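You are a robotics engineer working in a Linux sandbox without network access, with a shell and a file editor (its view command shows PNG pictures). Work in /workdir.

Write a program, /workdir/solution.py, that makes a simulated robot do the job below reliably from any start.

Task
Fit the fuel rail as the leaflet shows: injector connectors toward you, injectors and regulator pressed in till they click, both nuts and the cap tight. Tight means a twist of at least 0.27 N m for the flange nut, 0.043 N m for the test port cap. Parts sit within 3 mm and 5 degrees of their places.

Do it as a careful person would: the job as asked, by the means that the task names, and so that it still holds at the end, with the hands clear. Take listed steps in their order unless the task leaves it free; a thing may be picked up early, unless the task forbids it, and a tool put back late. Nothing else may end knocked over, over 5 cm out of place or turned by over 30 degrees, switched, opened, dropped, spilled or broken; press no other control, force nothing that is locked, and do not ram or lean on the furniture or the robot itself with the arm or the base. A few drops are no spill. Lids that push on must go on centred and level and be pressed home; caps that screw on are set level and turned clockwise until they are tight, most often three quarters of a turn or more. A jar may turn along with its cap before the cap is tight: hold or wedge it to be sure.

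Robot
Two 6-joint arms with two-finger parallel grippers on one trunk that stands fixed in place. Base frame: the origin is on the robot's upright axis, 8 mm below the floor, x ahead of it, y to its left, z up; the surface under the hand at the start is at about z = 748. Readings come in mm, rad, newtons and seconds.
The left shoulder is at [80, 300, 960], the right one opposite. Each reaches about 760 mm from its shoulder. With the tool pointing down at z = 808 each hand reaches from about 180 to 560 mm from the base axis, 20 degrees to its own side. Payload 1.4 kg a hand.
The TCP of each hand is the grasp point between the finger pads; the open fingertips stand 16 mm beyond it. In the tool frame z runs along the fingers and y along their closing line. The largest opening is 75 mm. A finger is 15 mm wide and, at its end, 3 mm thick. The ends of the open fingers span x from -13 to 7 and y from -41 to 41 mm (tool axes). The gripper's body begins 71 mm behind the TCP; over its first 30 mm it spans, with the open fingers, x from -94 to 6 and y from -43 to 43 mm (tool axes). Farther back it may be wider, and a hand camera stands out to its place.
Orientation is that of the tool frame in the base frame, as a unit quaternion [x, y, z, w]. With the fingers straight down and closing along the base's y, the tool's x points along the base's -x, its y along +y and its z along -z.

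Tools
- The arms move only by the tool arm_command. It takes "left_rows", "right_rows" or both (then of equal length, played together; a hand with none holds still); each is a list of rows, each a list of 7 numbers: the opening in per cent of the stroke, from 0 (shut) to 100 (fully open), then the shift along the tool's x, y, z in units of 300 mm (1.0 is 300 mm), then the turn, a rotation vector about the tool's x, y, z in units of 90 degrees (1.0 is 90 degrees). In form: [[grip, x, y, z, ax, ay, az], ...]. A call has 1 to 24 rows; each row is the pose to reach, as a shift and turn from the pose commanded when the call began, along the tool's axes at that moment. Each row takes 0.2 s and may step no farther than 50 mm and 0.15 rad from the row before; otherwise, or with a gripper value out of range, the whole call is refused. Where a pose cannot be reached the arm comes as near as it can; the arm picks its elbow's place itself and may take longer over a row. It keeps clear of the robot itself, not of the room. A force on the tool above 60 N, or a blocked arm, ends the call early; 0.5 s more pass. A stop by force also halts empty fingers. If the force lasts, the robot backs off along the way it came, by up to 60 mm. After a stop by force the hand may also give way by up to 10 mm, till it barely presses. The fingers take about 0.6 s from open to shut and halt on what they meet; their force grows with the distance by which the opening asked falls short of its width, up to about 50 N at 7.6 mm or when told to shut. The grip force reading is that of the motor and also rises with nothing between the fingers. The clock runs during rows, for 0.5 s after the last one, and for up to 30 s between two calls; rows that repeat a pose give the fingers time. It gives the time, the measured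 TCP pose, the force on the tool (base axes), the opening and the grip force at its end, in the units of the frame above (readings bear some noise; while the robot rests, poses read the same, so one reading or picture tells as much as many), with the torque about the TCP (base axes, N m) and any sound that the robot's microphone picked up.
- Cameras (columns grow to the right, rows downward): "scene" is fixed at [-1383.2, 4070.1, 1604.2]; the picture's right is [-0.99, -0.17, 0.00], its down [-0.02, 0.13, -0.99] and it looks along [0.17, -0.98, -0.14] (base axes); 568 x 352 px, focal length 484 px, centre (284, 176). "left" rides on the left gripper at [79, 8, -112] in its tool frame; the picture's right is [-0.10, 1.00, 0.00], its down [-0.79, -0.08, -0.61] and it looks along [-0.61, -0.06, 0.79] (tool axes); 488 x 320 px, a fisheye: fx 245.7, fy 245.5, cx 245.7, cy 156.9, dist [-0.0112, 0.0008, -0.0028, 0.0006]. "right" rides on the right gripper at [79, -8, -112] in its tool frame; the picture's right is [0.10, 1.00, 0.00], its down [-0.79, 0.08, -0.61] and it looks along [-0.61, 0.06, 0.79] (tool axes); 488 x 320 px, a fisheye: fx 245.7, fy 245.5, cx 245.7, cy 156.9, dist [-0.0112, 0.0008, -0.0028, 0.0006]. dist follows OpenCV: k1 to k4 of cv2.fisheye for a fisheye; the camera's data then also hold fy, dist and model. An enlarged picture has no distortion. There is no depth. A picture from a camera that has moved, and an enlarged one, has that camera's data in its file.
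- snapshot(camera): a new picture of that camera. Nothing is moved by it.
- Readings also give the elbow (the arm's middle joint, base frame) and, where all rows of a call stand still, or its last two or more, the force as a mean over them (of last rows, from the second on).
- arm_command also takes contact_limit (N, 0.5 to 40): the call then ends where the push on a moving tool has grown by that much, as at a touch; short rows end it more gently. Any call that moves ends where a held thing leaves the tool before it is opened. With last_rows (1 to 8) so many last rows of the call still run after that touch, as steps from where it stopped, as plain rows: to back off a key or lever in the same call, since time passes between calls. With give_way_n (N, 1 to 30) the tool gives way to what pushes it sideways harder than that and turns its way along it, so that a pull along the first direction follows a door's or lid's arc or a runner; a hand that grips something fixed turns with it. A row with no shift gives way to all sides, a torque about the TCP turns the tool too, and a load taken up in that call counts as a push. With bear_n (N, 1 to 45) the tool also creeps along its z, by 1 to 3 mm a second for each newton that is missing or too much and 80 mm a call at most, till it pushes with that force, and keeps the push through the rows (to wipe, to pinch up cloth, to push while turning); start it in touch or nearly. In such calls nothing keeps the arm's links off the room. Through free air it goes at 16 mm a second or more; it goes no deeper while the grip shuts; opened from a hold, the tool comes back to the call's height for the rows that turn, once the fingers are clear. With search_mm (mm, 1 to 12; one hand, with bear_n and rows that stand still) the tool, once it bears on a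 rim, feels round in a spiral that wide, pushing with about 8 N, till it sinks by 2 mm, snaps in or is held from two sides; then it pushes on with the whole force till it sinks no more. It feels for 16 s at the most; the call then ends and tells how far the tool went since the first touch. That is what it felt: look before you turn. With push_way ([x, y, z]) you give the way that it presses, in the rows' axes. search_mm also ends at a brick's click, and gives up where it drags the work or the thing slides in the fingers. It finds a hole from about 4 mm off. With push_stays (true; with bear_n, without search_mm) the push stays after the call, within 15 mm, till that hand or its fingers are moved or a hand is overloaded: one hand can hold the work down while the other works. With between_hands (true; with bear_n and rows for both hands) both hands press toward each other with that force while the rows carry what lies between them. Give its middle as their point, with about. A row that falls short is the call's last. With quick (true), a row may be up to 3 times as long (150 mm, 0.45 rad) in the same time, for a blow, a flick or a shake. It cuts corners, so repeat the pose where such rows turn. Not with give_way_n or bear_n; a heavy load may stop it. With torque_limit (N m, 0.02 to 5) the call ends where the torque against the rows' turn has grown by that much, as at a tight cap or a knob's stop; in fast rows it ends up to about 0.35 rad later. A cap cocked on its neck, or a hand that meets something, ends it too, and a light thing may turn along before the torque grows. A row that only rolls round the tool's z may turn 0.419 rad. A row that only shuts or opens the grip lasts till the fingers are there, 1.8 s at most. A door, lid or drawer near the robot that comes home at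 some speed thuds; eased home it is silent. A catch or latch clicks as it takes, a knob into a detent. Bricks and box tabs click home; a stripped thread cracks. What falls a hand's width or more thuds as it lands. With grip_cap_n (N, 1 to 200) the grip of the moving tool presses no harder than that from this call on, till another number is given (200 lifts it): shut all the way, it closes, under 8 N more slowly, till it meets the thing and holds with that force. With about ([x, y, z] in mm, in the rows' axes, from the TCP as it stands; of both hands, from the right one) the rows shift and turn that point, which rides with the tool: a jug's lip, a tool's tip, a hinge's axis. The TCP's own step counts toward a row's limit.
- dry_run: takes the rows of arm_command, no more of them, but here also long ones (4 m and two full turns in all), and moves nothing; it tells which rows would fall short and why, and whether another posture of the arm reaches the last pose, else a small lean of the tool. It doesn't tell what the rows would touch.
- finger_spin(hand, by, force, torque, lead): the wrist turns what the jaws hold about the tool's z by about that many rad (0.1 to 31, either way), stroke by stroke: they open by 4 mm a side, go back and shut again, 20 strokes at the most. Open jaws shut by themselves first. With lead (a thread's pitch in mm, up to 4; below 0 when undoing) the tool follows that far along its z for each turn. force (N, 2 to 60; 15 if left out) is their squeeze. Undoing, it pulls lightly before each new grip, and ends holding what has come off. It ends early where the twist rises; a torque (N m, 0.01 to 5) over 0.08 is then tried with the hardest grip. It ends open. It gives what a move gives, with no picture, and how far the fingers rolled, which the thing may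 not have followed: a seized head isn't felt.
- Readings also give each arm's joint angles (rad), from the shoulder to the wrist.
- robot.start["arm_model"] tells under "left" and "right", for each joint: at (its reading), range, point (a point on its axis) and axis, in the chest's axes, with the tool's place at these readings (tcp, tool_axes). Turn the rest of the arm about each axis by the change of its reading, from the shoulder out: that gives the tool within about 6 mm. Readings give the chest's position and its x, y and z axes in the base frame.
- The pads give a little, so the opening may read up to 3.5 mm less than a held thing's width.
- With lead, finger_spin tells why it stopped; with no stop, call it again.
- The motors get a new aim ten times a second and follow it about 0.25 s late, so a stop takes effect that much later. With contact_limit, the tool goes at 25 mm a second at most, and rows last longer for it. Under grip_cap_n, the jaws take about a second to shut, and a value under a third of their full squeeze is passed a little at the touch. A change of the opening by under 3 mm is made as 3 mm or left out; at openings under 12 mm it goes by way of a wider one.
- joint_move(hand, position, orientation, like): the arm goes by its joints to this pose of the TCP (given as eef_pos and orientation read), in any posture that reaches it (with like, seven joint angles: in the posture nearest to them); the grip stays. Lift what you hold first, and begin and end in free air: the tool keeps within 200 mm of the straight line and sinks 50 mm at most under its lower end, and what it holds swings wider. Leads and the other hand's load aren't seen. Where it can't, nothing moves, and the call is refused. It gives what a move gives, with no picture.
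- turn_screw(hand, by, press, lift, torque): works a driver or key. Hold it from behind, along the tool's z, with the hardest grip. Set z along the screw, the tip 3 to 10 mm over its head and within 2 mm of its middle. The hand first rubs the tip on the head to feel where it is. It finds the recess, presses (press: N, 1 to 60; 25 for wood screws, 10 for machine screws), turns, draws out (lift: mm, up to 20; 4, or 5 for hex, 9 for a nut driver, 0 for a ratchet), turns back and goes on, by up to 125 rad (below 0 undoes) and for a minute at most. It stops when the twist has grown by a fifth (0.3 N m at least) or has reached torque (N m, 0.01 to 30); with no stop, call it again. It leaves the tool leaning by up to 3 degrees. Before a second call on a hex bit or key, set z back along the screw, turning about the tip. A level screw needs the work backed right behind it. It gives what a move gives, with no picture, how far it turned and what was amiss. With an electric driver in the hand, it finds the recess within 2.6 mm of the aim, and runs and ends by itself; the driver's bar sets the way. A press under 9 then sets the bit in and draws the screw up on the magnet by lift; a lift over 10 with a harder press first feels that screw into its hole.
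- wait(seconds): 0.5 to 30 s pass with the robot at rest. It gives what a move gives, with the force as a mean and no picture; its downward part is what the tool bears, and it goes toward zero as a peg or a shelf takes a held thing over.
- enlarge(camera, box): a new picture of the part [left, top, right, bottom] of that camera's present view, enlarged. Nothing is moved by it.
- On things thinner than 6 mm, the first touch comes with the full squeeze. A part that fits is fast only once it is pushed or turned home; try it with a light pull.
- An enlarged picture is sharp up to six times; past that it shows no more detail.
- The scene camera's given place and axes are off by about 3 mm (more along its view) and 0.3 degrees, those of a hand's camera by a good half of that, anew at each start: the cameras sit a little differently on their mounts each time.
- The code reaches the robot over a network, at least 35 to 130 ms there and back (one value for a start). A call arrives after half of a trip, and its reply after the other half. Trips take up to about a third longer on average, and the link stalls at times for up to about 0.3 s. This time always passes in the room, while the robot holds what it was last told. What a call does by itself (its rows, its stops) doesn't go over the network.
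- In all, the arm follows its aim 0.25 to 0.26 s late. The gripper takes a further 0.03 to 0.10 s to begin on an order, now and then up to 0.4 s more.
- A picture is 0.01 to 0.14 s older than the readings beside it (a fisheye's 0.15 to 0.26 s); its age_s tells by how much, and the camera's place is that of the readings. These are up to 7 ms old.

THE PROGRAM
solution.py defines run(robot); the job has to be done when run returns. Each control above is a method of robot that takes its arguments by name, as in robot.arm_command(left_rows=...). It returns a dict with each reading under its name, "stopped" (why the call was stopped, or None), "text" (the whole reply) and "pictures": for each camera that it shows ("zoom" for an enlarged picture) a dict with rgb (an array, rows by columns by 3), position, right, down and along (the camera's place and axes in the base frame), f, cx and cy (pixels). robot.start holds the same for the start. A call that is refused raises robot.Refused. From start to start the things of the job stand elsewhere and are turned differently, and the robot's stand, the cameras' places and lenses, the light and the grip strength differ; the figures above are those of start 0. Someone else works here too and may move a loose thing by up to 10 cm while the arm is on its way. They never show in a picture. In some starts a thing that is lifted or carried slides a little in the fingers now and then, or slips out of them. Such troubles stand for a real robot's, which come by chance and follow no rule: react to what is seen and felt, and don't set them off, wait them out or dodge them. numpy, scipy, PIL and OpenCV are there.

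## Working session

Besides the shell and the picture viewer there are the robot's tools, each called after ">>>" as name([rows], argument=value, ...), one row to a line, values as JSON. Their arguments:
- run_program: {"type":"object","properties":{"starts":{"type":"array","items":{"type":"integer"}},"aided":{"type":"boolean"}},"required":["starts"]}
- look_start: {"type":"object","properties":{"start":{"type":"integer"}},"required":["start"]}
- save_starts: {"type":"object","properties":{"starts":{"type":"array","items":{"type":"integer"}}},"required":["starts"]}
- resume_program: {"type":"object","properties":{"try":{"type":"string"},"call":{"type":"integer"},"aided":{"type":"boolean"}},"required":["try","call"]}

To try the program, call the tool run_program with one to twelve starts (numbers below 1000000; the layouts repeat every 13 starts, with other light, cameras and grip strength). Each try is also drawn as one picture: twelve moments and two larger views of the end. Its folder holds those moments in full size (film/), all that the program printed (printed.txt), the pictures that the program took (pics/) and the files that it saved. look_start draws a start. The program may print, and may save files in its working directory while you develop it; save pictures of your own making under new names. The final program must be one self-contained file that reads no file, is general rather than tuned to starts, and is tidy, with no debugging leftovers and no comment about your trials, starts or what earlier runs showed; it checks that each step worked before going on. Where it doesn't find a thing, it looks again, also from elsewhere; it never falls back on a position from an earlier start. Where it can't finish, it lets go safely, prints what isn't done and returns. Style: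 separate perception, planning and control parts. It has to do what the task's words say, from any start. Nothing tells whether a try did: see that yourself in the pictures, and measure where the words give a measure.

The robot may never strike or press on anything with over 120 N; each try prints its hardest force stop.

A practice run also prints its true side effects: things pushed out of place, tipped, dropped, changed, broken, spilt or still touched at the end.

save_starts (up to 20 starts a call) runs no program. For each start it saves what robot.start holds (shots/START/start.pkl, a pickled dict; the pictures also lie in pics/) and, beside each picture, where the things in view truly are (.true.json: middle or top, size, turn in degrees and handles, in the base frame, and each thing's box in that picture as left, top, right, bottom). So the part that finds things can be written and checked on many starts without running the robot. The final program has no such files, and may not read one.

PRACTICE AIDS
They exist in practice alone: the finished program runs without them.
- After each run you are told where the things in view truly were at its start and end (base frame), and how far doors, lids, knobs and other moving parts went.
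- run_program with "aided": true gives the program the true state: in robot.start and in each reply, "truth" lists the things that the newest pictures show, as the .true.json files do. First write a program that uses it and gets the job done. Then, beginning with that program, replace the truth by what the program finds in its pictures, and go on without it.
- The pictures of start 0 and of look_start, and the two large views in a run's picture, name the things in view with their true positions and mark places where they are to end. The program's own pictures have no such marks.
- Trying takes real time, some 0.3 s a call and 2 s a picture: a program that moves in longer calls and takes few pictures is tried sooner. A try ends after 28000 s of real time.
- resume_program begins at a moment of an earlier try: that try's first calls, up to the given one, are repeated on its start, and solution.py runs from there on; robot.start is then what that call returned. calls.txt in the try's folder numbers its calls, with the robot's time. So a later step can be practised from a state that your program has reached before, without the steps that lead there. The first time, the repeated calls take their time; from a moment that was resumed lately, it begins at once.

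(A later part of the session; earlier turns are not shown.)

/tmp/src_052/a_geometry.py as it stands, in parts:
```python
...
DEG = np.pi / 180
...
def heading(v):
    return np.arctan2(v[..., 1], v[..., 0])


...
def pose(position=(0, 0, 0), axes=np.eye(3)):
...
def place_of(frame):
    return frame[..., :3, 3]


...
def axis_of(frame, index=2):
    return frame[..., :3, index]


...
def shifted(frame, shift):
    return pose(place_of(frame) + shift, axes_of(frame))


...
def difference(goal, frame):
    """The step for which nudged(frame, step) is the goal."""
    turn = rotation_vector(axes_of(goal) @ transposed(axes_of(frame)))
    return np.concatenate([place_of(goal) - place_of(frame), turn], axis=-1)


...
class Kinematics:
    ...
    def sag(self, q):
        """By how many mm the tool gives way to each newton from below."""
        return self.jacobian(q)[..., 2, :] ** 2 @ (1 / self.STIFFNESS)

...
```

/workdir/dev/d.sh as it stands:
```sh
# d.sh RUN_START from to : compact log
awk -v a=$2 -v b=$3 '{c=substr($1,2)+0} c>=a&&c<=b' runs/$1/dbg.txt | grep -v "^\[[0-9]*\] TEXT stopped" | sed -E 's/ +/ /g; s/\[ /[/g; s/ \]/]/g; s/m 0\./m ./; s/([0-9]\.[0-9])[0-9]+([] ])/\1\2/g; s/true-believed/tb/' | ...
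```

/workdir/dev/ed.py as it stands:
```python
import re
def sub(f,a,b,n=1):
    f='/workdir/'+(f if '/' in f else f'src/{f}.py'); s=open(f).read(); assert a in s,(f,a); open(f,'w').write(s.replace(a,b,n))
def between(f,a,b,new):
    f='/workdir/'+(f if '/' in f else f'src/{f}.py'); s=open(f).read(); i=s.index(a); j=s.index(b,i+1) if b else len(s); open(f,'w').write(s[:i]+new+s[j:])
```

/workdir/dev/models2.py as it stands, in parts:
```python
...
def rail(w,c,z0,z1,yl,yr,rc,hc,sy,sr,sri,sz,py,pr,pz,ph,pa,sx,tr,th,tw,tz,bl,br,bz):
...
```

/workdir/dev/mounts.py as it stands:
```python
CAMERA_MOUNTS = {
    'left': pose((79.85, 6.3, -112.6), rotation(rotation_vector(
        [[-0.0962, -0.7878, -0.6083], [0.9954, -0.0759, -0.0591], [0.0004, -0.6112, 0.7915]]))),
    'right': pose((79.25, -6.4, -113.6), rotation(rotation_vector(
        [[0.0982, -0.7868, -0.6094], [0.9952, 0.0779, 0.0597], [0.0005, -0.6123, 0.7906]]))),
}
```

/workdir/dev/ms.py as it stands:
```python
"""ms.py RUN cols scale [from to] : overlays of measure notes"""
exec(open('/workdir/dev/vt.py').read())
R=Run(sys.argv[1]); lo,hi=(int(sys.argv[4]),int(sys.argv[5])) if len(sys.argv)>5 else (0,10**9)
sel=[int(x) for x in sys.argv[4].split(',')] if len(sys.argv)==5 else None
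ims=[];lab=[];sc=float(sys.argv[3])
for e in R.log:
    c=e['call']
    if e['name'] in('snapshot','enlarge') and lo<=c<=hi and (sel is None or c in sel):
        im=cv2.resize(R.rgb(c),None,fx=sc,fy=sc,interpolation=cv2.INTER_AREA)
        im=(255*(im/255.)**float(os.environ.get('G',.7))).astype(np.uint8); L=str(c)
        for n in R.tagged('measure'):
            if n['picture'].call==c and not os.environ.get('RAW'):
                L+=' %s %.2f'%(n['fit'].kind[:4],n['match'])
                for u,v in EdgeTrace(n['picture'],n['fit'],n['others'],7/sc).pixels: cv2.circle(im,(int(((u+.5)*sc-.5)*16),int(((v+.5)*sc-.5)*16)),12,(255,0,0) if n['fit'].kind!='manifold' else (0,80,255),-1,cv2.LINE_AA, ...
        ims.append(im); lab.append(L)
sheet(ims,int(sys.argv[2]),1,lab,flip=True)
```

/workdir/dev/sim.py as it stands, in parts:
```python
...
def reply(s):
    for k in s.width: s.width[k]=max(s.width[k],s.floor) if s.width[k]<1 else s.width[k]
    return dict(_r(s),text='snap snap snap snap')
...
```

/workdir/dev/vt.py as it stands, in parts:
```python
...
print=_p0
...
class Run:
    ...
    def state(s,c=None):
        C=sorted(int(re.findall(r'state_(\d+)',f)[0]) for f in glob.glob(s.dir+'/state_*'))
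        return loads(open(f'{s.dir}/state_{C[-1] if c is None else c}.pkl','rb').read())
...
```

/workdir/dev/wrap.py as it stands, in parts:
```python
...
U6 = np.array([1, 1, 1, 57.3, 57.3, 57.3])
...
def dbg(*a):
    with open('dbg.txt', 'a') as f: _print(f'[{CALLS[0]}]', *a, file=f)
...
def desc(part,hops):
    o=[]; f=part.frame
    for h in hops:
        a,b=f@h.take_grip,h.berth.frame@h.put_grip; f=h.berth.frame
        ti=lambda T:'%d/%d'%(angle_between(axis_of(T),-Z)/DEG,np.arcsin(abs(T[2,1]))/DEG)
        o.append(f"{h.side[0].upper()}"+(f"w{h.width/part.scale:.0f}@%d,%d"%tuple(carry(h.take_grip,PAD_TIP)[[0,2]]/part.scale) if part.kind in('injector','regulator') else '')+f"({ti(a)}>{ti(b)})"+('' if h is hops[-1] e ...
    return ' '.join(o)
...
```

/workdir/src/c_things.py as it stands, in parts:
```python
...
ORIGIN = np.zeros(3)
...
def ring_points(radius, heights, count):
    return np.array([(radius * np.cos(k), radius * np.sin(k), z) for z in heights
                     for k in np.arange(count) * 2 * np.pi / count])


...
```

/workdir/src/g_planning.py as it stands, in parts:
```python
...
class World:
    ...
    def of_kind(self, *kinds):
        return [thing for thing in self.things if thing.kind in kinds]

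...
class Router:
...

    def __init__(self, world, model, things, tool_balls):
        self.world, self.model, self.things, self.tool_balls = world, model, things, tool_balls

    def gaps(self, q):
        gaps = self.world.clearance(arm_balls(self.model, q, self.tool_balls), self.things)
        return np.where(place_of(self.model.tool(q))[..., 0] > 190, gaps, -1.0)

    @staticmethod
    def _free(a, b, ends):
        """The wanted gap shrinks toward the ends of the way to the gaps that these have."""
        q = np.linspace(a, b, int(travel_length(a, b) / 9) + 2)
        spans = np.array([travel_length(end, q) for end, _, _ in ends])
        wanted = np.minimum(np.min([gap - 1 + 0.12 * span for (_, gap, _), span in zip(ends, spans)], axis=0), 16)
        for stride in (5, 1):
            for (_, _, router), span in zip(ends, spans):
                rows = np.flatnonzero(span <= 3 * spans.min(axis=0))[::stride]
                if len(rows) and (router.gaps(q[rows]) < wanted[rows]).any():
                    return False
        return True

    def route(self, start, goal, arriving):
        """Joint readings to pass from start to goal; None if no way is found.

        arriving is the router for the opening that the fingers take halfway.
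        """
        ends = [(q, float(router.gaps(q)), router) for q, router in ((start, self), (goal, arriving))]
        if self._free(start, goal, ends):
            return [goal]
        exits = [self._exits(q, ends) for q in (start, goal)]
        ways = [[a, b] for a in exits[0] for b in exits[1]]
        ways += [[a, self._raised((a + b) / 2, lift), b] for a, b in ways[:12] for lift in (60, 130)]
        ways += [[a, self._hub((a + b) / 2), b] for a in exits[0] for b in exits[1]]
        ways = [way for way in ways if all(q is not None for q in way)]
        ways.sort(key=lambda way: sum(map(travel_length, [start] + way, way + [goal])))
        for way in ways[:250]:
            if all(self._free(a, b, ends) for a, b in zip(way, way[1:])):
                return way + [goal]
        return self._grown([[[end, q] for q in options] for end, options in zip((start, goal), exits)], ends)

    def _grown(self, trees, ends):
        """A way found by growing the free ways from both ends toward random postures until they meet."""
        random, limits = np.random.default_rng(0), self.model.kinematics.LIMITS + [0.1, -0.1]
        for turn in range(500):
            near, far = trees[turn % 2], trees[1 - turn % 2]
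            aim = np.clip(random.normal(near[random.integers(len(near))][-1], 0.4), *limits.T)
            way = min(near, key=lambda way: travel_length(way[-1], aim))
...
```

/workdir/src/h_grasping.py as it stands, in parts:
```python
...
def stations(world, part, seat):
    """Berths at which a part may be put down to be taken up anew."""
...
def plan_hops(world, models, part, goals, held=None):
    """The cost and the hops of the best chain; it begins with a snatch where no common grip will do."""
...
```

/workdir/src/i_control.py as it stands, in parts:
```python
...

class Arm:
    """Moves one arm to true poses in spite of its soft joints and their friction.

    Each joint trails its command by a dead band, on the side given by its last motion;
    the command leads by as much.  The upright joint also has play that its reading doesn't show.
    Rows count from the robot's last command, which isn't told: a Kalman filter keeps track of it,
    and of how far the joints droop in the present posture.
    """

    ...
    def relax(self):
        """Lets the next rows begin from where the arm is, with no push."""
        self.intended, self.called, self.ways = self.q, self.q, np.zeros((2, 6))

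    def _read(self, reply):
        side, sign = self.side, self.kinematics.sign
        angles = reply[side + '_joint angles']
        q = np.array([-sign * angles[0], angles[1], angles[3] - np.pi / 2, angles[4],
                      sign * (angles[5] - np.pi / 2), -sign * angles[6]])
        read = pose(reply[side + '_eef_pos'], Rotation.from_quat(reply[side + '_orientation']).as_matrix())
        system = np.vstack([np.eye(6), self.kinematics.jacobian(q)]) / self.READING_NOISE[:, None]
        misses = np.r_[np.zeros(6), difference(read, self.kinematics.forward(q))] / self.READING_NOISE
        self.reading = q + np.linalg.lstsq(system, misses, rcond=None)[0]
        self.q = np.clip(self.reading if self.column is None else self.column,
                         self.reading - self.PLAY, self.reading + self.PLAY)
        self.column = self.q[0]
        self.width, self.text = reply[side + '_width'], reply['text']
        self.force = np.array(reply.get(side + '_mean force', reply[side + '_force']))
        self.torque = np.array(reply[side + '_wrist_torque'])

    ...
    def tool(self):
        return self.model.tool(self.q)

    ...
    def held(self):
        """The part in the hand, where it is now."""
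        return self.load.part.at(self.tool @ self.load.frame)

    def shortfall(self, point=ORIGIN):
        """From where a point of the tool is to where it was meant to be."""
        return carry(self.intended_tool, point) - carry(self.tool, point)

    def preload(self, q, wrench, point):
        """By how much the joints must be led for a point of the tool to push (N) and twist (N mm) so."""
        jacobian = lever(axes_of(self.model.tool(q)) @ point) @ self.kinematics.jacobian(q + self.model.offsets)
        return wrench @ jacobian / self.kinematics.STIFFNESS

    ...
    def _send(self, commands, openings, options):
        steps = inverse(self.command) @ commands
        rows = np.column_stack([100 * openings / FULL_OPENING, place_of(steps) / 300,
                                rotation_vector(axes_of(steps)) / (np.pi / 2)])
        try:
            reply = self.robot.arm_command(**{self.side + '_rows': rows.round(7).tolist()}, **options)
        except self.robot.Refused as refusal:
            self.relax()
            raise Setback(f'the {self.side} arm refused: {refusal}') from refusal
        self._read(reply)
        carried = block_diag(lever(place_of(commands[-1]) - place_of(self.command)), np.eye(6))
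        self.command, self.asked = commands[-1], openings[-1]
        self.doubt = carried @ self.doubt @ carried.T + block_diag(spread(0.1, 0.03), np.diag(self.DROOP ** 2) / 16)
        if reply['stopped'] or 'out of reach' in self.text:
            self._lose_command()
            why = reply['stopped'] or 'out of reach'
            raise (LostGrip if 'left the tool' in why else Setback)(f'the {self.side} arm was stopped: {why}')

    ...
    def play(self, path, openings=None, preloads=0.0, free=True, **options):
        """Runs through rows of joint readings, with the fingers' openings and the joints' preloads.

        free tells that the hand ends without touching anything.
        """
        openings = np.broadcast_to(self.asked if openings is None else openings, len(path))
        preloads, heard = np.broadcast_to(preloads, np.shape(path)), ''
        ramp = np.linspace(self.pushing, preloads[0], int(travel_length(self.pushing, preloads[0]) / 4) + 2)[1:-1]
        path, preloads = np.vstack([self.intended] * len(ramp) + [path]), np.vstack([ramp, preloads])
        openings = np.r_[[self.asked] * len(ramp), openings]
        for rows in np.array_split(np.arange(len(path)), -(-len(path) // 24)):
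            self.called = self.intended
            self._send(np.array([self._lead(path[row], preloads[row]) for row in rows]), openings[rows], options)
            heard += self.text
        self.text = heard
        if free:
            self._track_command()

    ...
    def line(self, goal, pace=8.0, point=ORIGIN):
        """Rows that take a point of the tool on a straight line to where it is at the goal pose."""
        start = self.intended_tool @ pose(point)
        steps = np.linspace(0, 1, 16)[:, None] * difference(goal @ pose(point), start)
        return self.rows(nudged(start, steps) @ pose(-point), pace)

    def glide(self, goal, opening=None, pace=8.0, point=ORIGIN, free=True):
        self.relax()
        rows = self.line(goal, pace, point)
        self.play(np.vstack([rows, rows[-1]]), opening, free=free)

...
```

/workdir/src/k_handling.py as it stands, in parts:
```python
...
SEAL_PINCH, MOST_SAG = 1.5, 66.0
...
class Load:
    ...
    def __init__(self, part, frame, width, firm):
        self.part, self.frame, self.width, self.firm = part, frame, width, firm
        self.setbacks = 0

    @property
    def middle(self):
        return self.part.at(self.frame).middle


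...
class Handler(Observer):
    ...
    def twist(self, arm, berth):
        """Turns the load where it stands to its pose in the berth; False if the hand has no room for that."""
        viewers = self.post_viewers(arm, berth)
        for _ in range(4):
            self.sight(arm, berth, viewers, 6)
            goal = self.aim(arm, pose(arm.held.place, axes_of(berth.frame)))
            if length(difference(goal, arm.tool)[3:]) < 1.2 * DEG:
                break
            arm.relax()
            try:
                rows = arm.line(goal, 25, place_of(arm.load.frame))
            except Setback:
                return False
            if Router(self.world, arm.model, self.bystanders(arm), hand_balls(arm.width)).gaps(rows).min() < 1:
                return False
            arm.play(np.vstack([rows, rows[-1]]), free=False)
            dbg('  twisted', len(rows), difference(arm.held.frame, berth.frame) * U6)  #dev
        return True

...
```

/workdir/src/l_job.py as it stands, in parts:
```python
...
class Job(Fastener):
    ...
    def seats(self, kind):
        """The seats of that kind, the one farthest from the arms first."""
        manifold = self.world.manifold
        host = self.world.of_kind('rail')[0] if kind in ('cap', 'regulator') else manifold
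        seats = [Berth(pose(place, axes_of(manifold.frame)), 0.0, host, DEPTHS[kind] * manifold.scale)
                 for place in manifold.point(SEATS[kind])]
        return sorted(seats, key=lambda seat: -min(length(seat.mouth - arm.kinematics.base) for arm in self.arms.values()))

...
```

```bash
cd /workdir && cat dev/plot.py | cut -c1-200; cat > /tmp/r.py <<'E'
exec(open('/workdir/dev/vt.py').read())
R=Run('055_start70'); S=R.state(783); W=S.world; rail=W.of_kind('rail')[0]; seat=S.seats('rail')[0]
print(W.manifold.place,heading(axis_of(W.manifold.frame,0))/DEG,rail.place,heading(axis_of(rail.frame,0))/DEG,[(t.kind,t.middle.round()) for t in W.things if t.kind in('regulator','seal block','parts block')])
print(len(stations(W,rail,seat)))
reg=W.of_kind('regulator')[0]; W.things.remove(reg); st=stations(W,rail,seat); print([(b.frame[:2,3].round(),round(heading(axis_of(b.frame,0))/DEG)) for b in st])
c,h=plan_hops(W,S.calibration.models,rail,[seat]); print(c,desc(rail,h))
E
python3 /tmp/r.py; bash dev/d.sh 055_start70 141 158 | grep -E "FETCH|plan"; bash dev/d.sh 055_start70 158 360 | grep -E "shove|SETB|held driver|plan"
```

```text
def plots(series,cols=3,w=520,h=300,name='a'):
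    ims=[]; C=[(200,0,0),(0,140,0),(0,0,220),(200,120,0),(150,0,150),(0,150,150),(0,0,0)]
    for title,lines in series:
        im=np.full((h,w,3),255,np.uint8); xs=np.concatenate([l[0] for l in lines]); ys=np.concatenate([l[1] for l in lines])
        x0,x1,y0,y1=xs.min(),xs.max()+1e-9,ys.min(),ys.max()+1e-9
        f=lambda x,y:(int(45+(x-x0)/(x1-x0)*(w-55)),int(h-20-(y-y0)/(y1-y0)*(h-40)))
        for y in np.linspace(y0,y1,5): cv2.line(im,f(x0,y),f(x1,y),(225,)*3); cv2.putText(im,'%.2f'%y,(0,f(0,y)[1]),0,.35,(0,0,0))
        for x in np.linspace(x0,x1,5): cv2.putText(im,'%.1f'%x,(f(x,0)[0]-15,h-5),0,.35,(0,0,0))
        for c,l in zip(C*5,lines):
            p=[f(*a) for a in zip(l[0],l[1])]
            if len(l)<3: cv2.polylines(im,[np.array(p)],False,c,1,cv2.LINE_AA)
            for a in p: cv2.circle(im,a,2,c,-1)
        cv2.putText(im,title,(50,12),0,.45,(0,0,0)); ims.append(im)
    sheet(ims,cols,name=name)
[565.34 -33.19 734.54] 2.460924562000939 [479.74 -32.34 733.1 ] -179.14090035286 [('seal block', array([506., 234., 744.])), ('parts block', array([ 586., -334.,  740.])), ('regulator', array([379.,  24., 752.]))]
2
[(array([420., -72.]), -179), (array([450., -72.]), -179), (array([420., -42.]), -9), (array([450., -42.]), -179), (array([480., -12.]), -179)]
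5.4712663483274255 R(10/0>9/0)up419,-42 L(45/45>45/45)
[141] FETCH regulator [40.7 -254.4 19.8]
[141] plan regulator 3.1 Rw40@2,27(32/14>30/0)
[157] FETCH injector [151.1 64.9 10.5]
[157] plan injector inf 
[160] plan driver 1.1 R(24/0>24/0)
[169] see held driver m .69 n 351 [-0.1 0. -0.2] [0.6 1.8 -0.0]
[169] shove [150.7 64.9 10.4] [10.4 119.5 0.] 3.3 [-19.6 61.9 0.] driver tb [-2.1 -0.1 1.0] yaw -79 tilt 0
[189] see held driver m .72 n 358 [0.3 3.2 -0.0] [1.3 -0.3 1.7]
[189] shove [149.8 113.4 10.5] [6.9 79.7 0.] 3.3 [-6.1 64.7 0.] driver tb [2.7 -1.7 -5.2] yaw -135 tilt 71
[209] see held driver m .72 n 366 [0.6 2.0 -0.5] [0.6 0.0 1.2]
[209] shove [150.4 152.5 10.7] [0. 70. 0.] 2.7 [-22.9 60.8 0.] driver tb [3.5 -1.8 -5.8] yaw -104 tilt 65
[230] see held driver m .71 n 361 [0.1 -0.0 -0.0] [-0.0 0.0 0.]
[230] shove [143.4 196.1 10.5] [-23.2 86.9 0.] 0.6 [-46.2 45.7 0.] driver tb [2.5 0.1 -4.3] yaw -83 tilt 70
[250] see held driver m .75 n 358 [0.0 0.3 -0.1] [0.1 -0.0 -0.3]
[250] shove [120.9 218.5 10.5] [-4.3 49.8 0.] 1.7 [35.0 51.1 0.] driver tb [2.7 0.8 -4.3] yaw 85 tilt 72
[269] see held driver m .75 n 357 [0.0 0.2 -0.0] [0.0 -0.0 -0.1]
[269] shove [120.2 218.6 10.4] [0. 80. 0.] 1.9 [40.9 50.4 0.] driver tb [2.1 0.6 -4.8] yaw 85 tilt 73
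[295] see held driver m .59 n 374 [0.5 2.1 -0.5] [0.6 0.0 1.8]
[295] SETBACK the driver is not in the hand as it was taken
[297] see held driver m .63 n 372 [0.3 2.0 -0.4] [0.4 -0.0 1.4]
[297] shove [119.5 215.3 12.5] [12.8 15.3 0.] 3.7 [21.8 23.4 0.] driver tb [0.6 1.9 -5.5] yaw -79 tilt 71
[318] see held driver m .67 n 397 [1.9 5.5 -1.4] [3.3 1.6 11.5]
[318] SETBACK the driver is not in the hand as it was taken
[320] see held driver m .66 n 395 [1.7 5.5 -1.3] [3.3 1.5 11.3]
[320] SETBACK the driver is not in the hand as it was taken
[322] see held driver m .69 n 397 [1.4 5.7 -1.3] [3.3 1.4 11.2]
[322] SETBACK the driver is not in the hand as it was taken
[323] plan driver 1.1 R(34/1>32/0)
[332] see held driver m .64 n 700 [-0.1 0.1 -9.4] [4.4 14.0 -0.6]
[341] plan injector 1.3 Lw40@-9,48(37/3>39/5)
[353] plan injector 1.3 Lw40@-8,47(38/3>37/6)
[359] plan seal 1.6 L(29/0>29/0)
```

```bash
cd /workdir && python3 dev/ms.py 055_start70 4 .75 189,295,318,332; bash dev/d.sh 055_start70 169 320 | grep -E "nose" | cut -c1-90
```

```text
[173] nose [176.0 -1.5 8.4] [2.0 0.0 1.7] [-2.8 -0.9 0.6]
[174] nose [158.4 78.5 11.6] [-1.3 -0.4 -1.0] [-9. -4.9 0.7]
[175] nose [160.7 68.5 49.7] [-1.3 0.6 1.7] [2.5 1.6 -2.7]
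[192] nose [158.8 57.5 11.9] [1.7 0.0 0.9] [-2. -0.7 1.7]
[193] nose [166.6 140.8 22.9] [-8.7 -0.9 -8.5] [-9.7 -7.5 0.4]
[194] nose [155.1 130.4 52.0] [1.6 0.6 2.1] [-1.6 -1.5 -3.2]
[212] nose [175.9 97.7 14.3] [0.0 0.4 0.1] [-4.3 -1.2 1.6]
[213] nose [158.8 178.0 22.0] [-7.4 -1.3 -6.5] [-9.3 -4. 0.8]
[214] nose [153.1 168.6 56.3] [-0.0 -0.4 -0.4] [3.6 3.1 -2.7]
[234] nose [189.8 172.8 18.3] [-0.2 1.0 -1.3] [-1.4 -3. 1.8]
[235] nose [136.0 238.6 19.9] [-2.2 -3.5 -2.7] [8.3 6.6 -3.2]
[236] nose [139.8 227.2 55.2] [-0.2 0.5 2.5] [-1.2 -0.7 -3.6]
[253] nose [100.7 191.3 20.4] [-1.4 -0.7 -2.4] [-1. -1.8 2.]
[254] nose [148.1 254.8 21.0] [-1.2 -0.8 -3.0] [-6.7 -7.8 1.7]
[255] nose [141.4 246.9 57.8] [-0.2 -0.3 0.9] [4.3 4.9 -3.9]
[272] nose [93.3 192.0 19.0] [-0.2 -1.0 -0.7] [-4.4 -3.9 2.4]
[273] nose [149.0 254.9 22.2] [-0.9 -2.0 -3.5] [-7.4 -6.6 2.9]
[274] nose [142.5 246.9 59.8] [-0.6 -1. -0.2] [6.3 7.3 -3.]
[301] nose [95.6 223.0 41.5] [-0.4 -28.0 -20.4] [-5.6 0.4 4.]
[302] nose [127.2 221.0 18.9] [-1.4 1.0 -0.7] [-6. -4.7 2.5]
[303] nose [114.9 224.5 53.9] [3.9 -7.3 4.7] [6.9 8.5 -5.9]
```

View /workdir/pics/a.png

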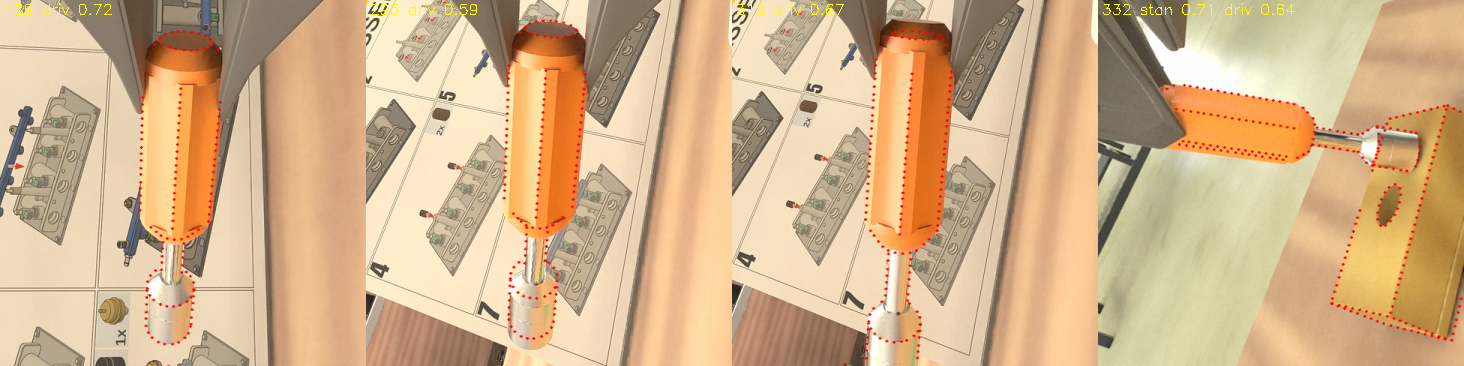

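```bash
cd /workdir && cat > dev/rk.py <<'E'
import re,sys,glob,numpy as np
V=lambda l:[np.array(x.split(),float) for x in re.findall(r'\[([-0-9. ]+)\]',l)[1:]]
for f in sorted(sum((glob.glob(f'/workdir/runs/{r}*/dbg.txt') for r in sys.argv[1:]),[])):
    o=[]
    for l in open(f):
        w=l.split()
        if len(w)<2: continue
        if w[1]=='CHECKPOINT' and w[3]=='laid': break
        if w[1]=='FETCH': o.append('F%s%d,%d'%(w[2][0],*V(l)[0][:2]))
        if w[1]=='shove': v=V(l); o.append('%s(%d,%d)>%d,%d m%s'%(w[0],*v[0][:2],*v[1][:2],re.findall(r'\] (-?[0-9.]+) \[',l)[0]))
        if w[1]=='nose' and np.linalg.norm(V(l)[1])>7: o.append('!%d'%np.linalg.norm(V(l)[1]))
    if any('>' in x for x in o): print(f.split('/')[3][-3:],' '.join(o))
E
python3 dev/rk.py 055
```

```text
t65 Fi141,92 [206](141,91)>18,67 m3.6 [225](142,142)>49,49 m2.0 [250](156,177)>20,0 m1.8 !8 [274](156,170)>20,0 m1.3 [296](169,152)>-10,38 m3.6 [319](155,170)>5,19 m4.0 [338](166,185)>5,19 m3.7
t67 Fi74,103 Fi144,-37 [172](143,-36)>34,-93 m4.1 [191](167,-94)>-6,-79 m5.2 Fi70,101
t69 Fr59,-189 Fi139,5 [160](138,5)>19,-219 m3.9 [180](151,-37)>0,-190 m4.3 [197](153,-100)>0,-150 m4.3 [216](155,-139)>-9,-109 m5.0 [238](147,-195)>-2,-29 m5.1
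t70 Fr40,-254 Fi151,64 [169](150,64)>10,119 m3.3 [189](149,113)>6,79 m3.3 !12 [209](150,152)>0,70 m2.7 !10 [230](143,196)>-23,86 m0.6 [250](120,218)>-4,49 m1.7 [269](120,218)>0,80 m1.9 [297](119,215)>12,15 m3.7 !34 !9 Fi118,217
t71 Fr170,-56 Fr168,-56 Fr167,-54 [174](169,-55)>-7,-89 m5.2 [192](148,-108)>10,-59 m5.1
t72 Fi156,198 Fr151,-119 Fr149,-118 [174](149,-118)>37,-103 m4.3 !9 [194](148,-166)>0,-60 m4.9
t73 Fi151,-3 Fi149,-3 Fi148,-3 [157](149,-3)>13,-159 m4.7 [176](155,-54)>28,-106 m5.2 !7 [197](167,-103)>-6,-79 m4.8 [217](168,-158)>-6,-18 m4.9
```

```bash
cd /workdir && python3 - <<'E'
exec(open('/workdir/dev/ed.py').read())
# snaps are noted on the load
sub('i_control','''        self.width, self.text = reply[side + '_width'], reply['text']
''','''        self.width = reply[side + '_width']
''')
sub('i_control','''        if reply['stopped'] or 'out of reach' in self.text:''','''        if self.load and 'snap' in reply['text']:
            self.load.snapped = True
        if reply['stopped'] or 'out of reach' in reply['text']:''')
sub('i_control','''        preloads, heard = np.broadcast_to(preloads, np.shape(path)), \'\'
''','''        preloads = np.broadcast_to(preloads, np.shape(path))
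''')
sub('i_control','''            heard += self.text
        self.text = heard
''','')
sub('k_handling','''        self.setbacks = 0

    @property''','''        self.setbacks, self.snapped = 0, False

    @property''')
between('k_handling','''    @staticmethod
    def lower(arm, berth, height):''','''    @staticmethod
    def wiggle(''','''    @staticmethod
    def lower(arm, berth, height):
        """Goes down until the load is at that height over its pose in the berth; False if it sticks well above.

        The soft wrist turns friction from below into a push aside, which jams; so a force straight down leads the way.
        """
        tip, goal = place_of(arm.load.frame), shifted(arm.tool, (place_of(berth.frame) - arm.held.place + height)[2] * Z)
        for force in (2, 4, 6) if berth.host else (0,):
            arm.relax()
            rows = arm.line(goal, 4)[[*range(len(arm.line(goal, 4))), -1]]
            to_go = np.abs(arm.model.tool(rows)[:, 2, 3] - goal[2, 3])
            leads = np.minimum(force, to_go / arm.kinematics.sag(arm.q))
            arm.play(rows, None, np.outer(leads, arm.preload(arm.q, np.r_[-Z, ORIGIN], tip)), free=False)
            dbg('  lowered', arm.held.place - place_of(berth.frame), arm.force)  #dev
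            if arm.shortfall(tip)[2] > height - 5:
                return True
        arm.relax()
        return False

    @staticmethod
    def bear_down(arm, point, forces, rock=False):
        """Pushes down by a point of the tool, harder and harder and at last rocking, unless its load snaps in."""
        forces = np.unique(np.minimum(forces, MOST_SAG / arm.kinematics.sag(arm.q)))
        for push in [[-force * Z] for force in forces] + [ring_points(aside, [-forces[-1]], 12) for aside in (3, 7)] * rock:
            if not (arm.load and arm.load.snapped):
                arm.push(push, point)
                dbg('  press %.0f' % -push[0][2], difference(arm.tool @ pose(point), arm.intended_tool @ pose(point)) * U6, arm.force, arm.width)  #dev
                arm.follow(0.5 * rock)
        arm.push([ORIGIN], point)

''')
sub('k_handling','''            rows = arm.line(goal, 4)[[*range(len(arm.line(goal, 4))), -1]]
''','''            rows = settling(arm.line(goal, 4))
''')
sub('i_control','''class Arm:''','''def settling(rows):
    """The rows with the last one repeated, for the arm to come to rest."""
    return np.vstack([rows, rows[-1]])


class Arm:''')
sub('i_control','self.play(np.vstack([rows, rows[-1]]), opening, free=free)','self.play(settling(rows), opening, free=free)')
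sub('k_handling','np.vstack([rows, rows[-1]])','settling(rows)',9)
E
grep -n "\.text\b" src/*.py dev/sim.py dev/fake.py; cat dev/fake.py
```

```text
class Fake:
    """kinematic stand-in: perfect tracking, black pictures"""
    Refused=RuntimeError
    def __init__(s,arms):
        s.cmd={k:a.command for k,a in arms.items()}; s.width={k:a.width for k,a in arms.items()}; s.lens={k:a.lens for k,a in arms.items()}; s.rows=0; s.calls=0
        for a in arms.values(): a.robot=s; a.DEAD_BAND=np.zeros(6)
    def reply(s):
        r=dict(stopped=None,text='')
        for k,T in s.cmd.items():
            kin=Kinematics(k); q=kin.solve(T)[0]; sg=kin.sign
            r.update({k+'_eef_pos':place_of(T),k+'_orientation':Rotation.from_matrix(axes_of(T)).as_quat(),k+'_width':s.width[k],k+'_force':np.zeros(3),k+'_wrist_torque':np.zeros(3),k+'_joint angles':[-sg*q[0],q[1],0,q[2]+np.pi/2,q[3],sg*q[4]+np.pi/2,-sg*q[5]]})
        return r
    def arm_command(s,**kw):
        for k in s.cmd:
            if k+'_rows' in kw:
                r=np.array(kw[k+'_rows']); P=s.cmd[k]@pose(r[:,1:4]*300,rotation(r[:,4:]*np.pi/2)); d=difference(P,np.concatenate([[s.cmd[k]],P[:-1]]))
                assert length(d[:,:3]).max()<50 and length(d[:,3:]).max()<.15,d
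                s.cmd[k]=P[-1]; s.width[k]=r[-1,0]*.75; s.rows+=len(r); s.calls+=1
        return s.reply()
    def snapshot(s,camera): return dict(pictures={camera:s.lens[camera]})
    def enlarge(s,camera,box): return dict(pictures={'zoom':s.lens[camera]})
```

```bash
cd /workdir && wc -l src/* && cat src/i_control.py
```

```text
   232 src/a_geometry.py
   217 src/b_shape.py
   312 src/c_things.py
   287 src/d_vision.py
   129 src/e_calibration.py
   290 src/f_search.py
   237 src/g_planning.py
   500 src/h_grasping.py
   239 src/i_control.py
   247 src/j_survey.py
   540 src/k_handling.py
   239 src/l_job.py
  3469 total
# =============================================================================
# Control
# =============================================================================

WEIGHTS = {'seal': 0, 'injector': 0.7, 'spacer': 0, 'rail': 3.5, 'nut': 0, 'cap': 0, 'regulator': 0.9, 'driver': 0.9}


class Setback(Exception):
    """A step didn't work; the job looks again and tries once more."""


class LostGrip(Setback):
    """What the fingers held has left them."""


class NoGrip(Setback):
    """No hand can take a part as it lies."""


def eased(total):
    """Progress from 0 to 1 after each row, for a way of total full-speed rows."""
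    count = 1
    while True:
        rows = np.arange(count)
        speeds = np.minimum(np.minimum(0.45 * (rows + 1), 0.1 * 2.0 ** np.minimum(rows[::-1], 5)), 1)
        if speeds.sum() >= total:
            return np.cumsum(speeds) / speeds.sum()
        count += 1


def settling(rows):
    """The rows with the last one repeated, for the arm to come to rest."""
    return np.vstack([rows, rows[-1]])


class Arm:
    """Moves one arm to true poses in spite of its soft joints and their friction.

    Each joint trails its command by a dead band, on the side given by its last motion;
    the command leads by as much.  The upright joint also has play that its reading doesn't show.
    Rows count from the robot's last command, which isn't told: a Kalman filter keeps track of it,
    and of how far the joints droop in the present posture.
    """

    DEAD_BAND = np.array([0.06, 0.29, 0.14, 0.48, 0.45, 0.48]) * DEG
    PLAY = np.array([0.16, 0, 0, 0, 0, 0]) * DEG
    REVERSALS = np.array([[0.1], [0.35]]) * DEG    # travel after which a joint is led, and surely trails
    DROOP = np.array([0.03, 0.07, 0.07, 0.15, 0.3, 0.2]) * DEG
    READING_NOISE = np.r_[[0.0005] * 6, [0.15] * 3, [0.0008] * 3]

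    def __init__(self, robot, side):
        self.robot, self.side, self.kinematics = robot, side, Kinematics(side)
        self.lens, self.column = robot.start['pictures'][side], None
        self._read(robot.start)
        camera = pose(self.lens['position'], rotation(rotation_vector(
            np.column_stack([self.lens[axis] for axis in ('right', 'down', 'along')]))))
        self.model = ArmModel(self.kinematics, self.q, inverse(self.kinematics.forward(self.q)) @ camera)
        self.asked, self.load = FULL_OPENING, None
        self._lose_command()

    def _lose_command(self):
        self.command, self.doubt = self.kinematics.forward(self.reading), block_diag(spread(4, 1), np.diag(self.DROOP ** 2))
        self.pushing, self.droop = np.zeros(6), np.zeros(6)
        self.relax()

    def relax(self):
        """Lets the next rows begin from where the arm is, with no push."""
        self.intended, self.called, self.ways = self.q, self.q, np.zeros((2, 6))

    def _read(self, reply):
        side, sign = self.side, self.kinematics.sign
        angles = reply[side + '_joint angles']
        q = np.array([-sign * angles[0], angles[1], angles[3] - np.pi / 2, angles[4],
                      sign * (angles[5] - np.pi / 2), -sign * angles[6]])
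        read = pose(reply[side + '_eef_pos'], Rotation.from_quat(reply[side + '_orientation']).as_matrix())
        system = np.vstack([np.eye(6), self.kinematics.jacobian(q)]) / self.READING_NOISE[:, None]
        misses = np.r_[np.zeros(6), difference(read, self.kinematics.forward(q))] / self.READING_NOISE
        self.reading = q + np.linalg.lstsq(system, misses, rcond=None)[0]
        self.q = np.clip(self.reading if self.column is None else self.column,
                         self.reading - self.PLAY, self.reading + self.PLAY)
        self.column = self.q[0]
        self.width = reply[side + '_width']
        self.force = np.array(reply.get(side + '_mean force', reply[side + '_force']))
        self.torque = np.array(reply[side + '_wrist_torque'])

    @property
    def tool(self):
        return self.model.tool(self.q)

    @property
    def intended_tool(self):
        return self.model.tool(self.intended)

    @property
    def camera(self):
        return self.model.camera(self.q)

    @property
    def hand(self):
        return Thing('hand', hand_shape(round(self.width)), self.tool)

    @property
    def held(self):
        """The part in the hand, where it is now."""
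        return self.load.part.at(self.tool @ self.load.frame)

    def shortfall(self, point=ORIGIN):
        """From where a point of the tool is to where it was meant to be."""
        return carry(self.intended_tool, point) - carry(self.tool, point)

    def preload(self, q, wrench, point):
        """By how much the joints must be led for a point of the tool to push (N) and twist (N mm) so."""
        jacobian = lever(axes_of(self.model.tool(q)) @ point) @ self.kinematics.jacobian(q + self.model.offsets)
        return wrench @ jacobian / self.kinematics.STIFFNESS

    def _lead(self, q, preload):
        """The pose to command so that the joints go on to q."""
        ways = np.clip(self.ways + (q - self.intended) / self.REVERSALS, -1, 1)
        if ways[0, 0] * self.ways[0, 0] < 0:
            self.column = self.intended[0] + self.q[0] - self.called[0]
        self.ways, self.intended, self.pushing = ways, q, preload
        return self.kinematics.forward(q + ways[0] * (self.DEAD_BAND + self.PLAY) + preload + self.droop)

    def _send(self, commands, openings, options):
        steps = inverse(self.command) @ commands
        rows = np.column_stack([100 * openings / FULL_OPENING, place_of(steps) / 300,
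                                rotation_vector(axes_of(steps)) / (np.pi / 2)])
        try:
            reply = self.robot.arm_command(**{self.side + '_rows': rows.round(7).tolist()}, **options)
        except self.robot.Refused as refusal:
            self.relax()
            raise Setback(f'the {self.side} arm refused: {refusal}') from refusal
        self._read(reply)
        carried = block_diag(lever(place_of(commands[-1]) - place_of(self.command)), np.eye(6))
        self.command, self.asked = commands[-1], openings[-1]
        self.doubt = carried @ self.doubt @ carried.T + block_diag(spread(0.1, 0.03), np.diag(self.DROOP ** 2) / 16)
        if self.load and 'snap' in reply['text']:
            self.load.snapped = True
        if reply['stopped'] or 'out of reach' in reply['text']:
            self._lose_command()
            why = reply['stopped'] or 'out of reach'
            raise (LostGrip if 'left the tool' in why else Setback)(f'the {self.side} arm was stopped: {why}')

    def _track_command(self):
        """Corrects the believed command by where the free arm has come to rest."""
        to_joints = np.linalg.inv(self.kinematics.jacobian(self.reading))
        noise = (to_joints @ spread(0.46, 0.134) @ to_joints.T
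                 + np.diag((0.06 * DEG) ** 2 + (self.DEAD_BAND * (1 - np.abs(self.ways[1]))) ** 2))
        effect = np.hstack([to_joints, -np.eye(6)])
        gain = self.doubt @ effect.T @ np.linalg.inv(effect @ self.doubt @ effect.T + noise)
        step = gain @ (self.reading - self.intended - self.ways[0] * self.PLAY)
        self.command, self.droop = nudged(self.command, step[:6]), self.droop + step[6:]
        self.doubt = self.doubt - gain @ effect @ self.doubt

    def guess_droop(self, q):
        """Begins anew with the droop, from the weight of the load in that posture."""
        weight = self.load and WEIGHTS[self.load.part.kind] * self.load.part.scale ** 3
        self.droop = self.preload(q, np.r_[weight * Z, ORIGIN], self.load.middle) if weight else np.zeros(6)
        self.doubt = block_diag(self.doubt[:6, :6], np.diag(self.DROOP ** 2) + np.outer(self.droop, self.droop) / 6)

    def play(self, path, openings=None, preloads=0.0, free=True, **options):
        """Runs through rows of joint readings, with the fingers' openings and the joints' preloads.

        free tells that the hand ends without touching anything.
        """
        openings = np.broadcast_to(self.asked if openings is None else openings, len(path))
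        preloads = np.broadcast_to(preloads, np.shape(path))
        ramp = np.linspace(self.pushing, preloads[0], int(travel_length(self.pushing, preloads[0]) / 4) + 2)[1:-1]
        path, preloads = np.vstack([self.intended] * len(ramp) + [path]), np.vstack([ramp, preloads])
        openings = np.r_[[self.asked] * len(ramp), openings]
        for rows in np.array_split(np.arange(len(path)), -(-len(path) // 24)):
            self.called = self.intended
            self._send(np.array([self._lead(path[row], preloads[row]) for row in rows]), openings[rows], options)
        if free:
            self._track_command()

    def _paced(self, path, pace):
        """Rows along a finely sampled path, of at most pace mm or its equal in turning."""
        steps = difference(*(self.kinematics.forward(part) for part in (path[1:], path[:-1])))
        cost = np.maximum(length(steps[:, :3]), 340 * length(steps[:, 3:])) / pace
        progress = np.r_[0, np.cumsum(cost + 1e-9)]
        marks = eased(progress[-1]) * progress[-1]
        return np.column_stack([np.interp(marks, progress, joint) for joint in path.T])

    def travel(self, route, opening=None, pace=33.0):
        """Goes by the joints through free air; the fingers take the opening halfway."""
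        self.relax()
        self.guess_droop(route[-1])
        legs = [self._paced(np.linspace(a, b, 30), pace) for a, b in zip([self.intended, *route], route)]
        rows = np.vstack(legs + [route[-1]])
        arriving = travel_length(rows, route[-1]) < 1.5 * travel_length(rows, self.intended) + 1e-6
        self.play(rows, np.where(arriving, self.asked if opening is None else opening, self.asked))

    def rows(self, tools, pace):
        path, margin = self.model.solve(tools)
        if margin[1:].min() < min(0.012, margin[0]):
            raise Setback(f'the {self.side} arm cannot reach there')
        return self._paced(path, pace)

    def line(self, goal, pace=8.0, point=ORIGIN):
        """Rows that take a point of the tool on a straight line to where it is at the goal pose."""
        start = self.intended_tool @ pose(point)
        steps = np.linspace(0, 1, 16)[:, None] * difference(goal @ pose(point), start)
        return self.rows(nudged(start, steps) @ pose(-point), pace)

    def glide(self, goal, opening=None, pace=8.0, point=ORIGIN, free=True):
        self.relax()
        rows = self.line(goal, pace, point)
        self.play(settling(rows), opening, free=free)

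    def push(self, forces, point):
        """Pushes by a point of the tool with one force after the other, from where the tool is meant to be."""
        wrenches = np.pad([*forces, forces[-1]], ((0, 0), (0, 3)))
        self.play([self.intended] * len(wrenches), None, self.preload(self.intended, wrenches, point), free=False)

    def grip(self, opening, **options):
        self._send(np.array([self.command] * 3), np.full(3, float(opening)), options)

    def shut(self, squeeze, width):
        """Shuts the fingers with a squeeze in N; gently shut, they need a second call to come within the width."""
        self.grip(0, grip_cap_n=squeeze)
        if self.width > width:
            self.grip(0)

    def blank_picture(self, data):
        return Picture(data, self.camera, self.hand)

    def look(self, points=None, margin=6.0):
        """A picture of all that the camera sees, or one enlarged on the points with a margin in mm."""
        if points is None:
            return self.blank_picture(self.robot.snapshot(camera=self.side)['pictures'][self.side])
        view = self.blank_picture(self.lens)
        pixels = np.clip(view.project(points), 0, view.size)
        low, high = pixels.min(axis=0), pixels.max(axis=0)
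        half = (high - low) / 2 + margin * view.focal / length(points - view.eye).min()
        half = np.minimum(np.maximum(half.max(), 38), view.size / 2)
        middle = np.clip((low + high) / 2, half, view.size - half)
        box = [int(round(value)) for value in (*(middle - half), *(middle + half))]
        return self.blank_picture(self.robot.enlarge(camera=self.side, box=box)['pictures']['zoom'])
```

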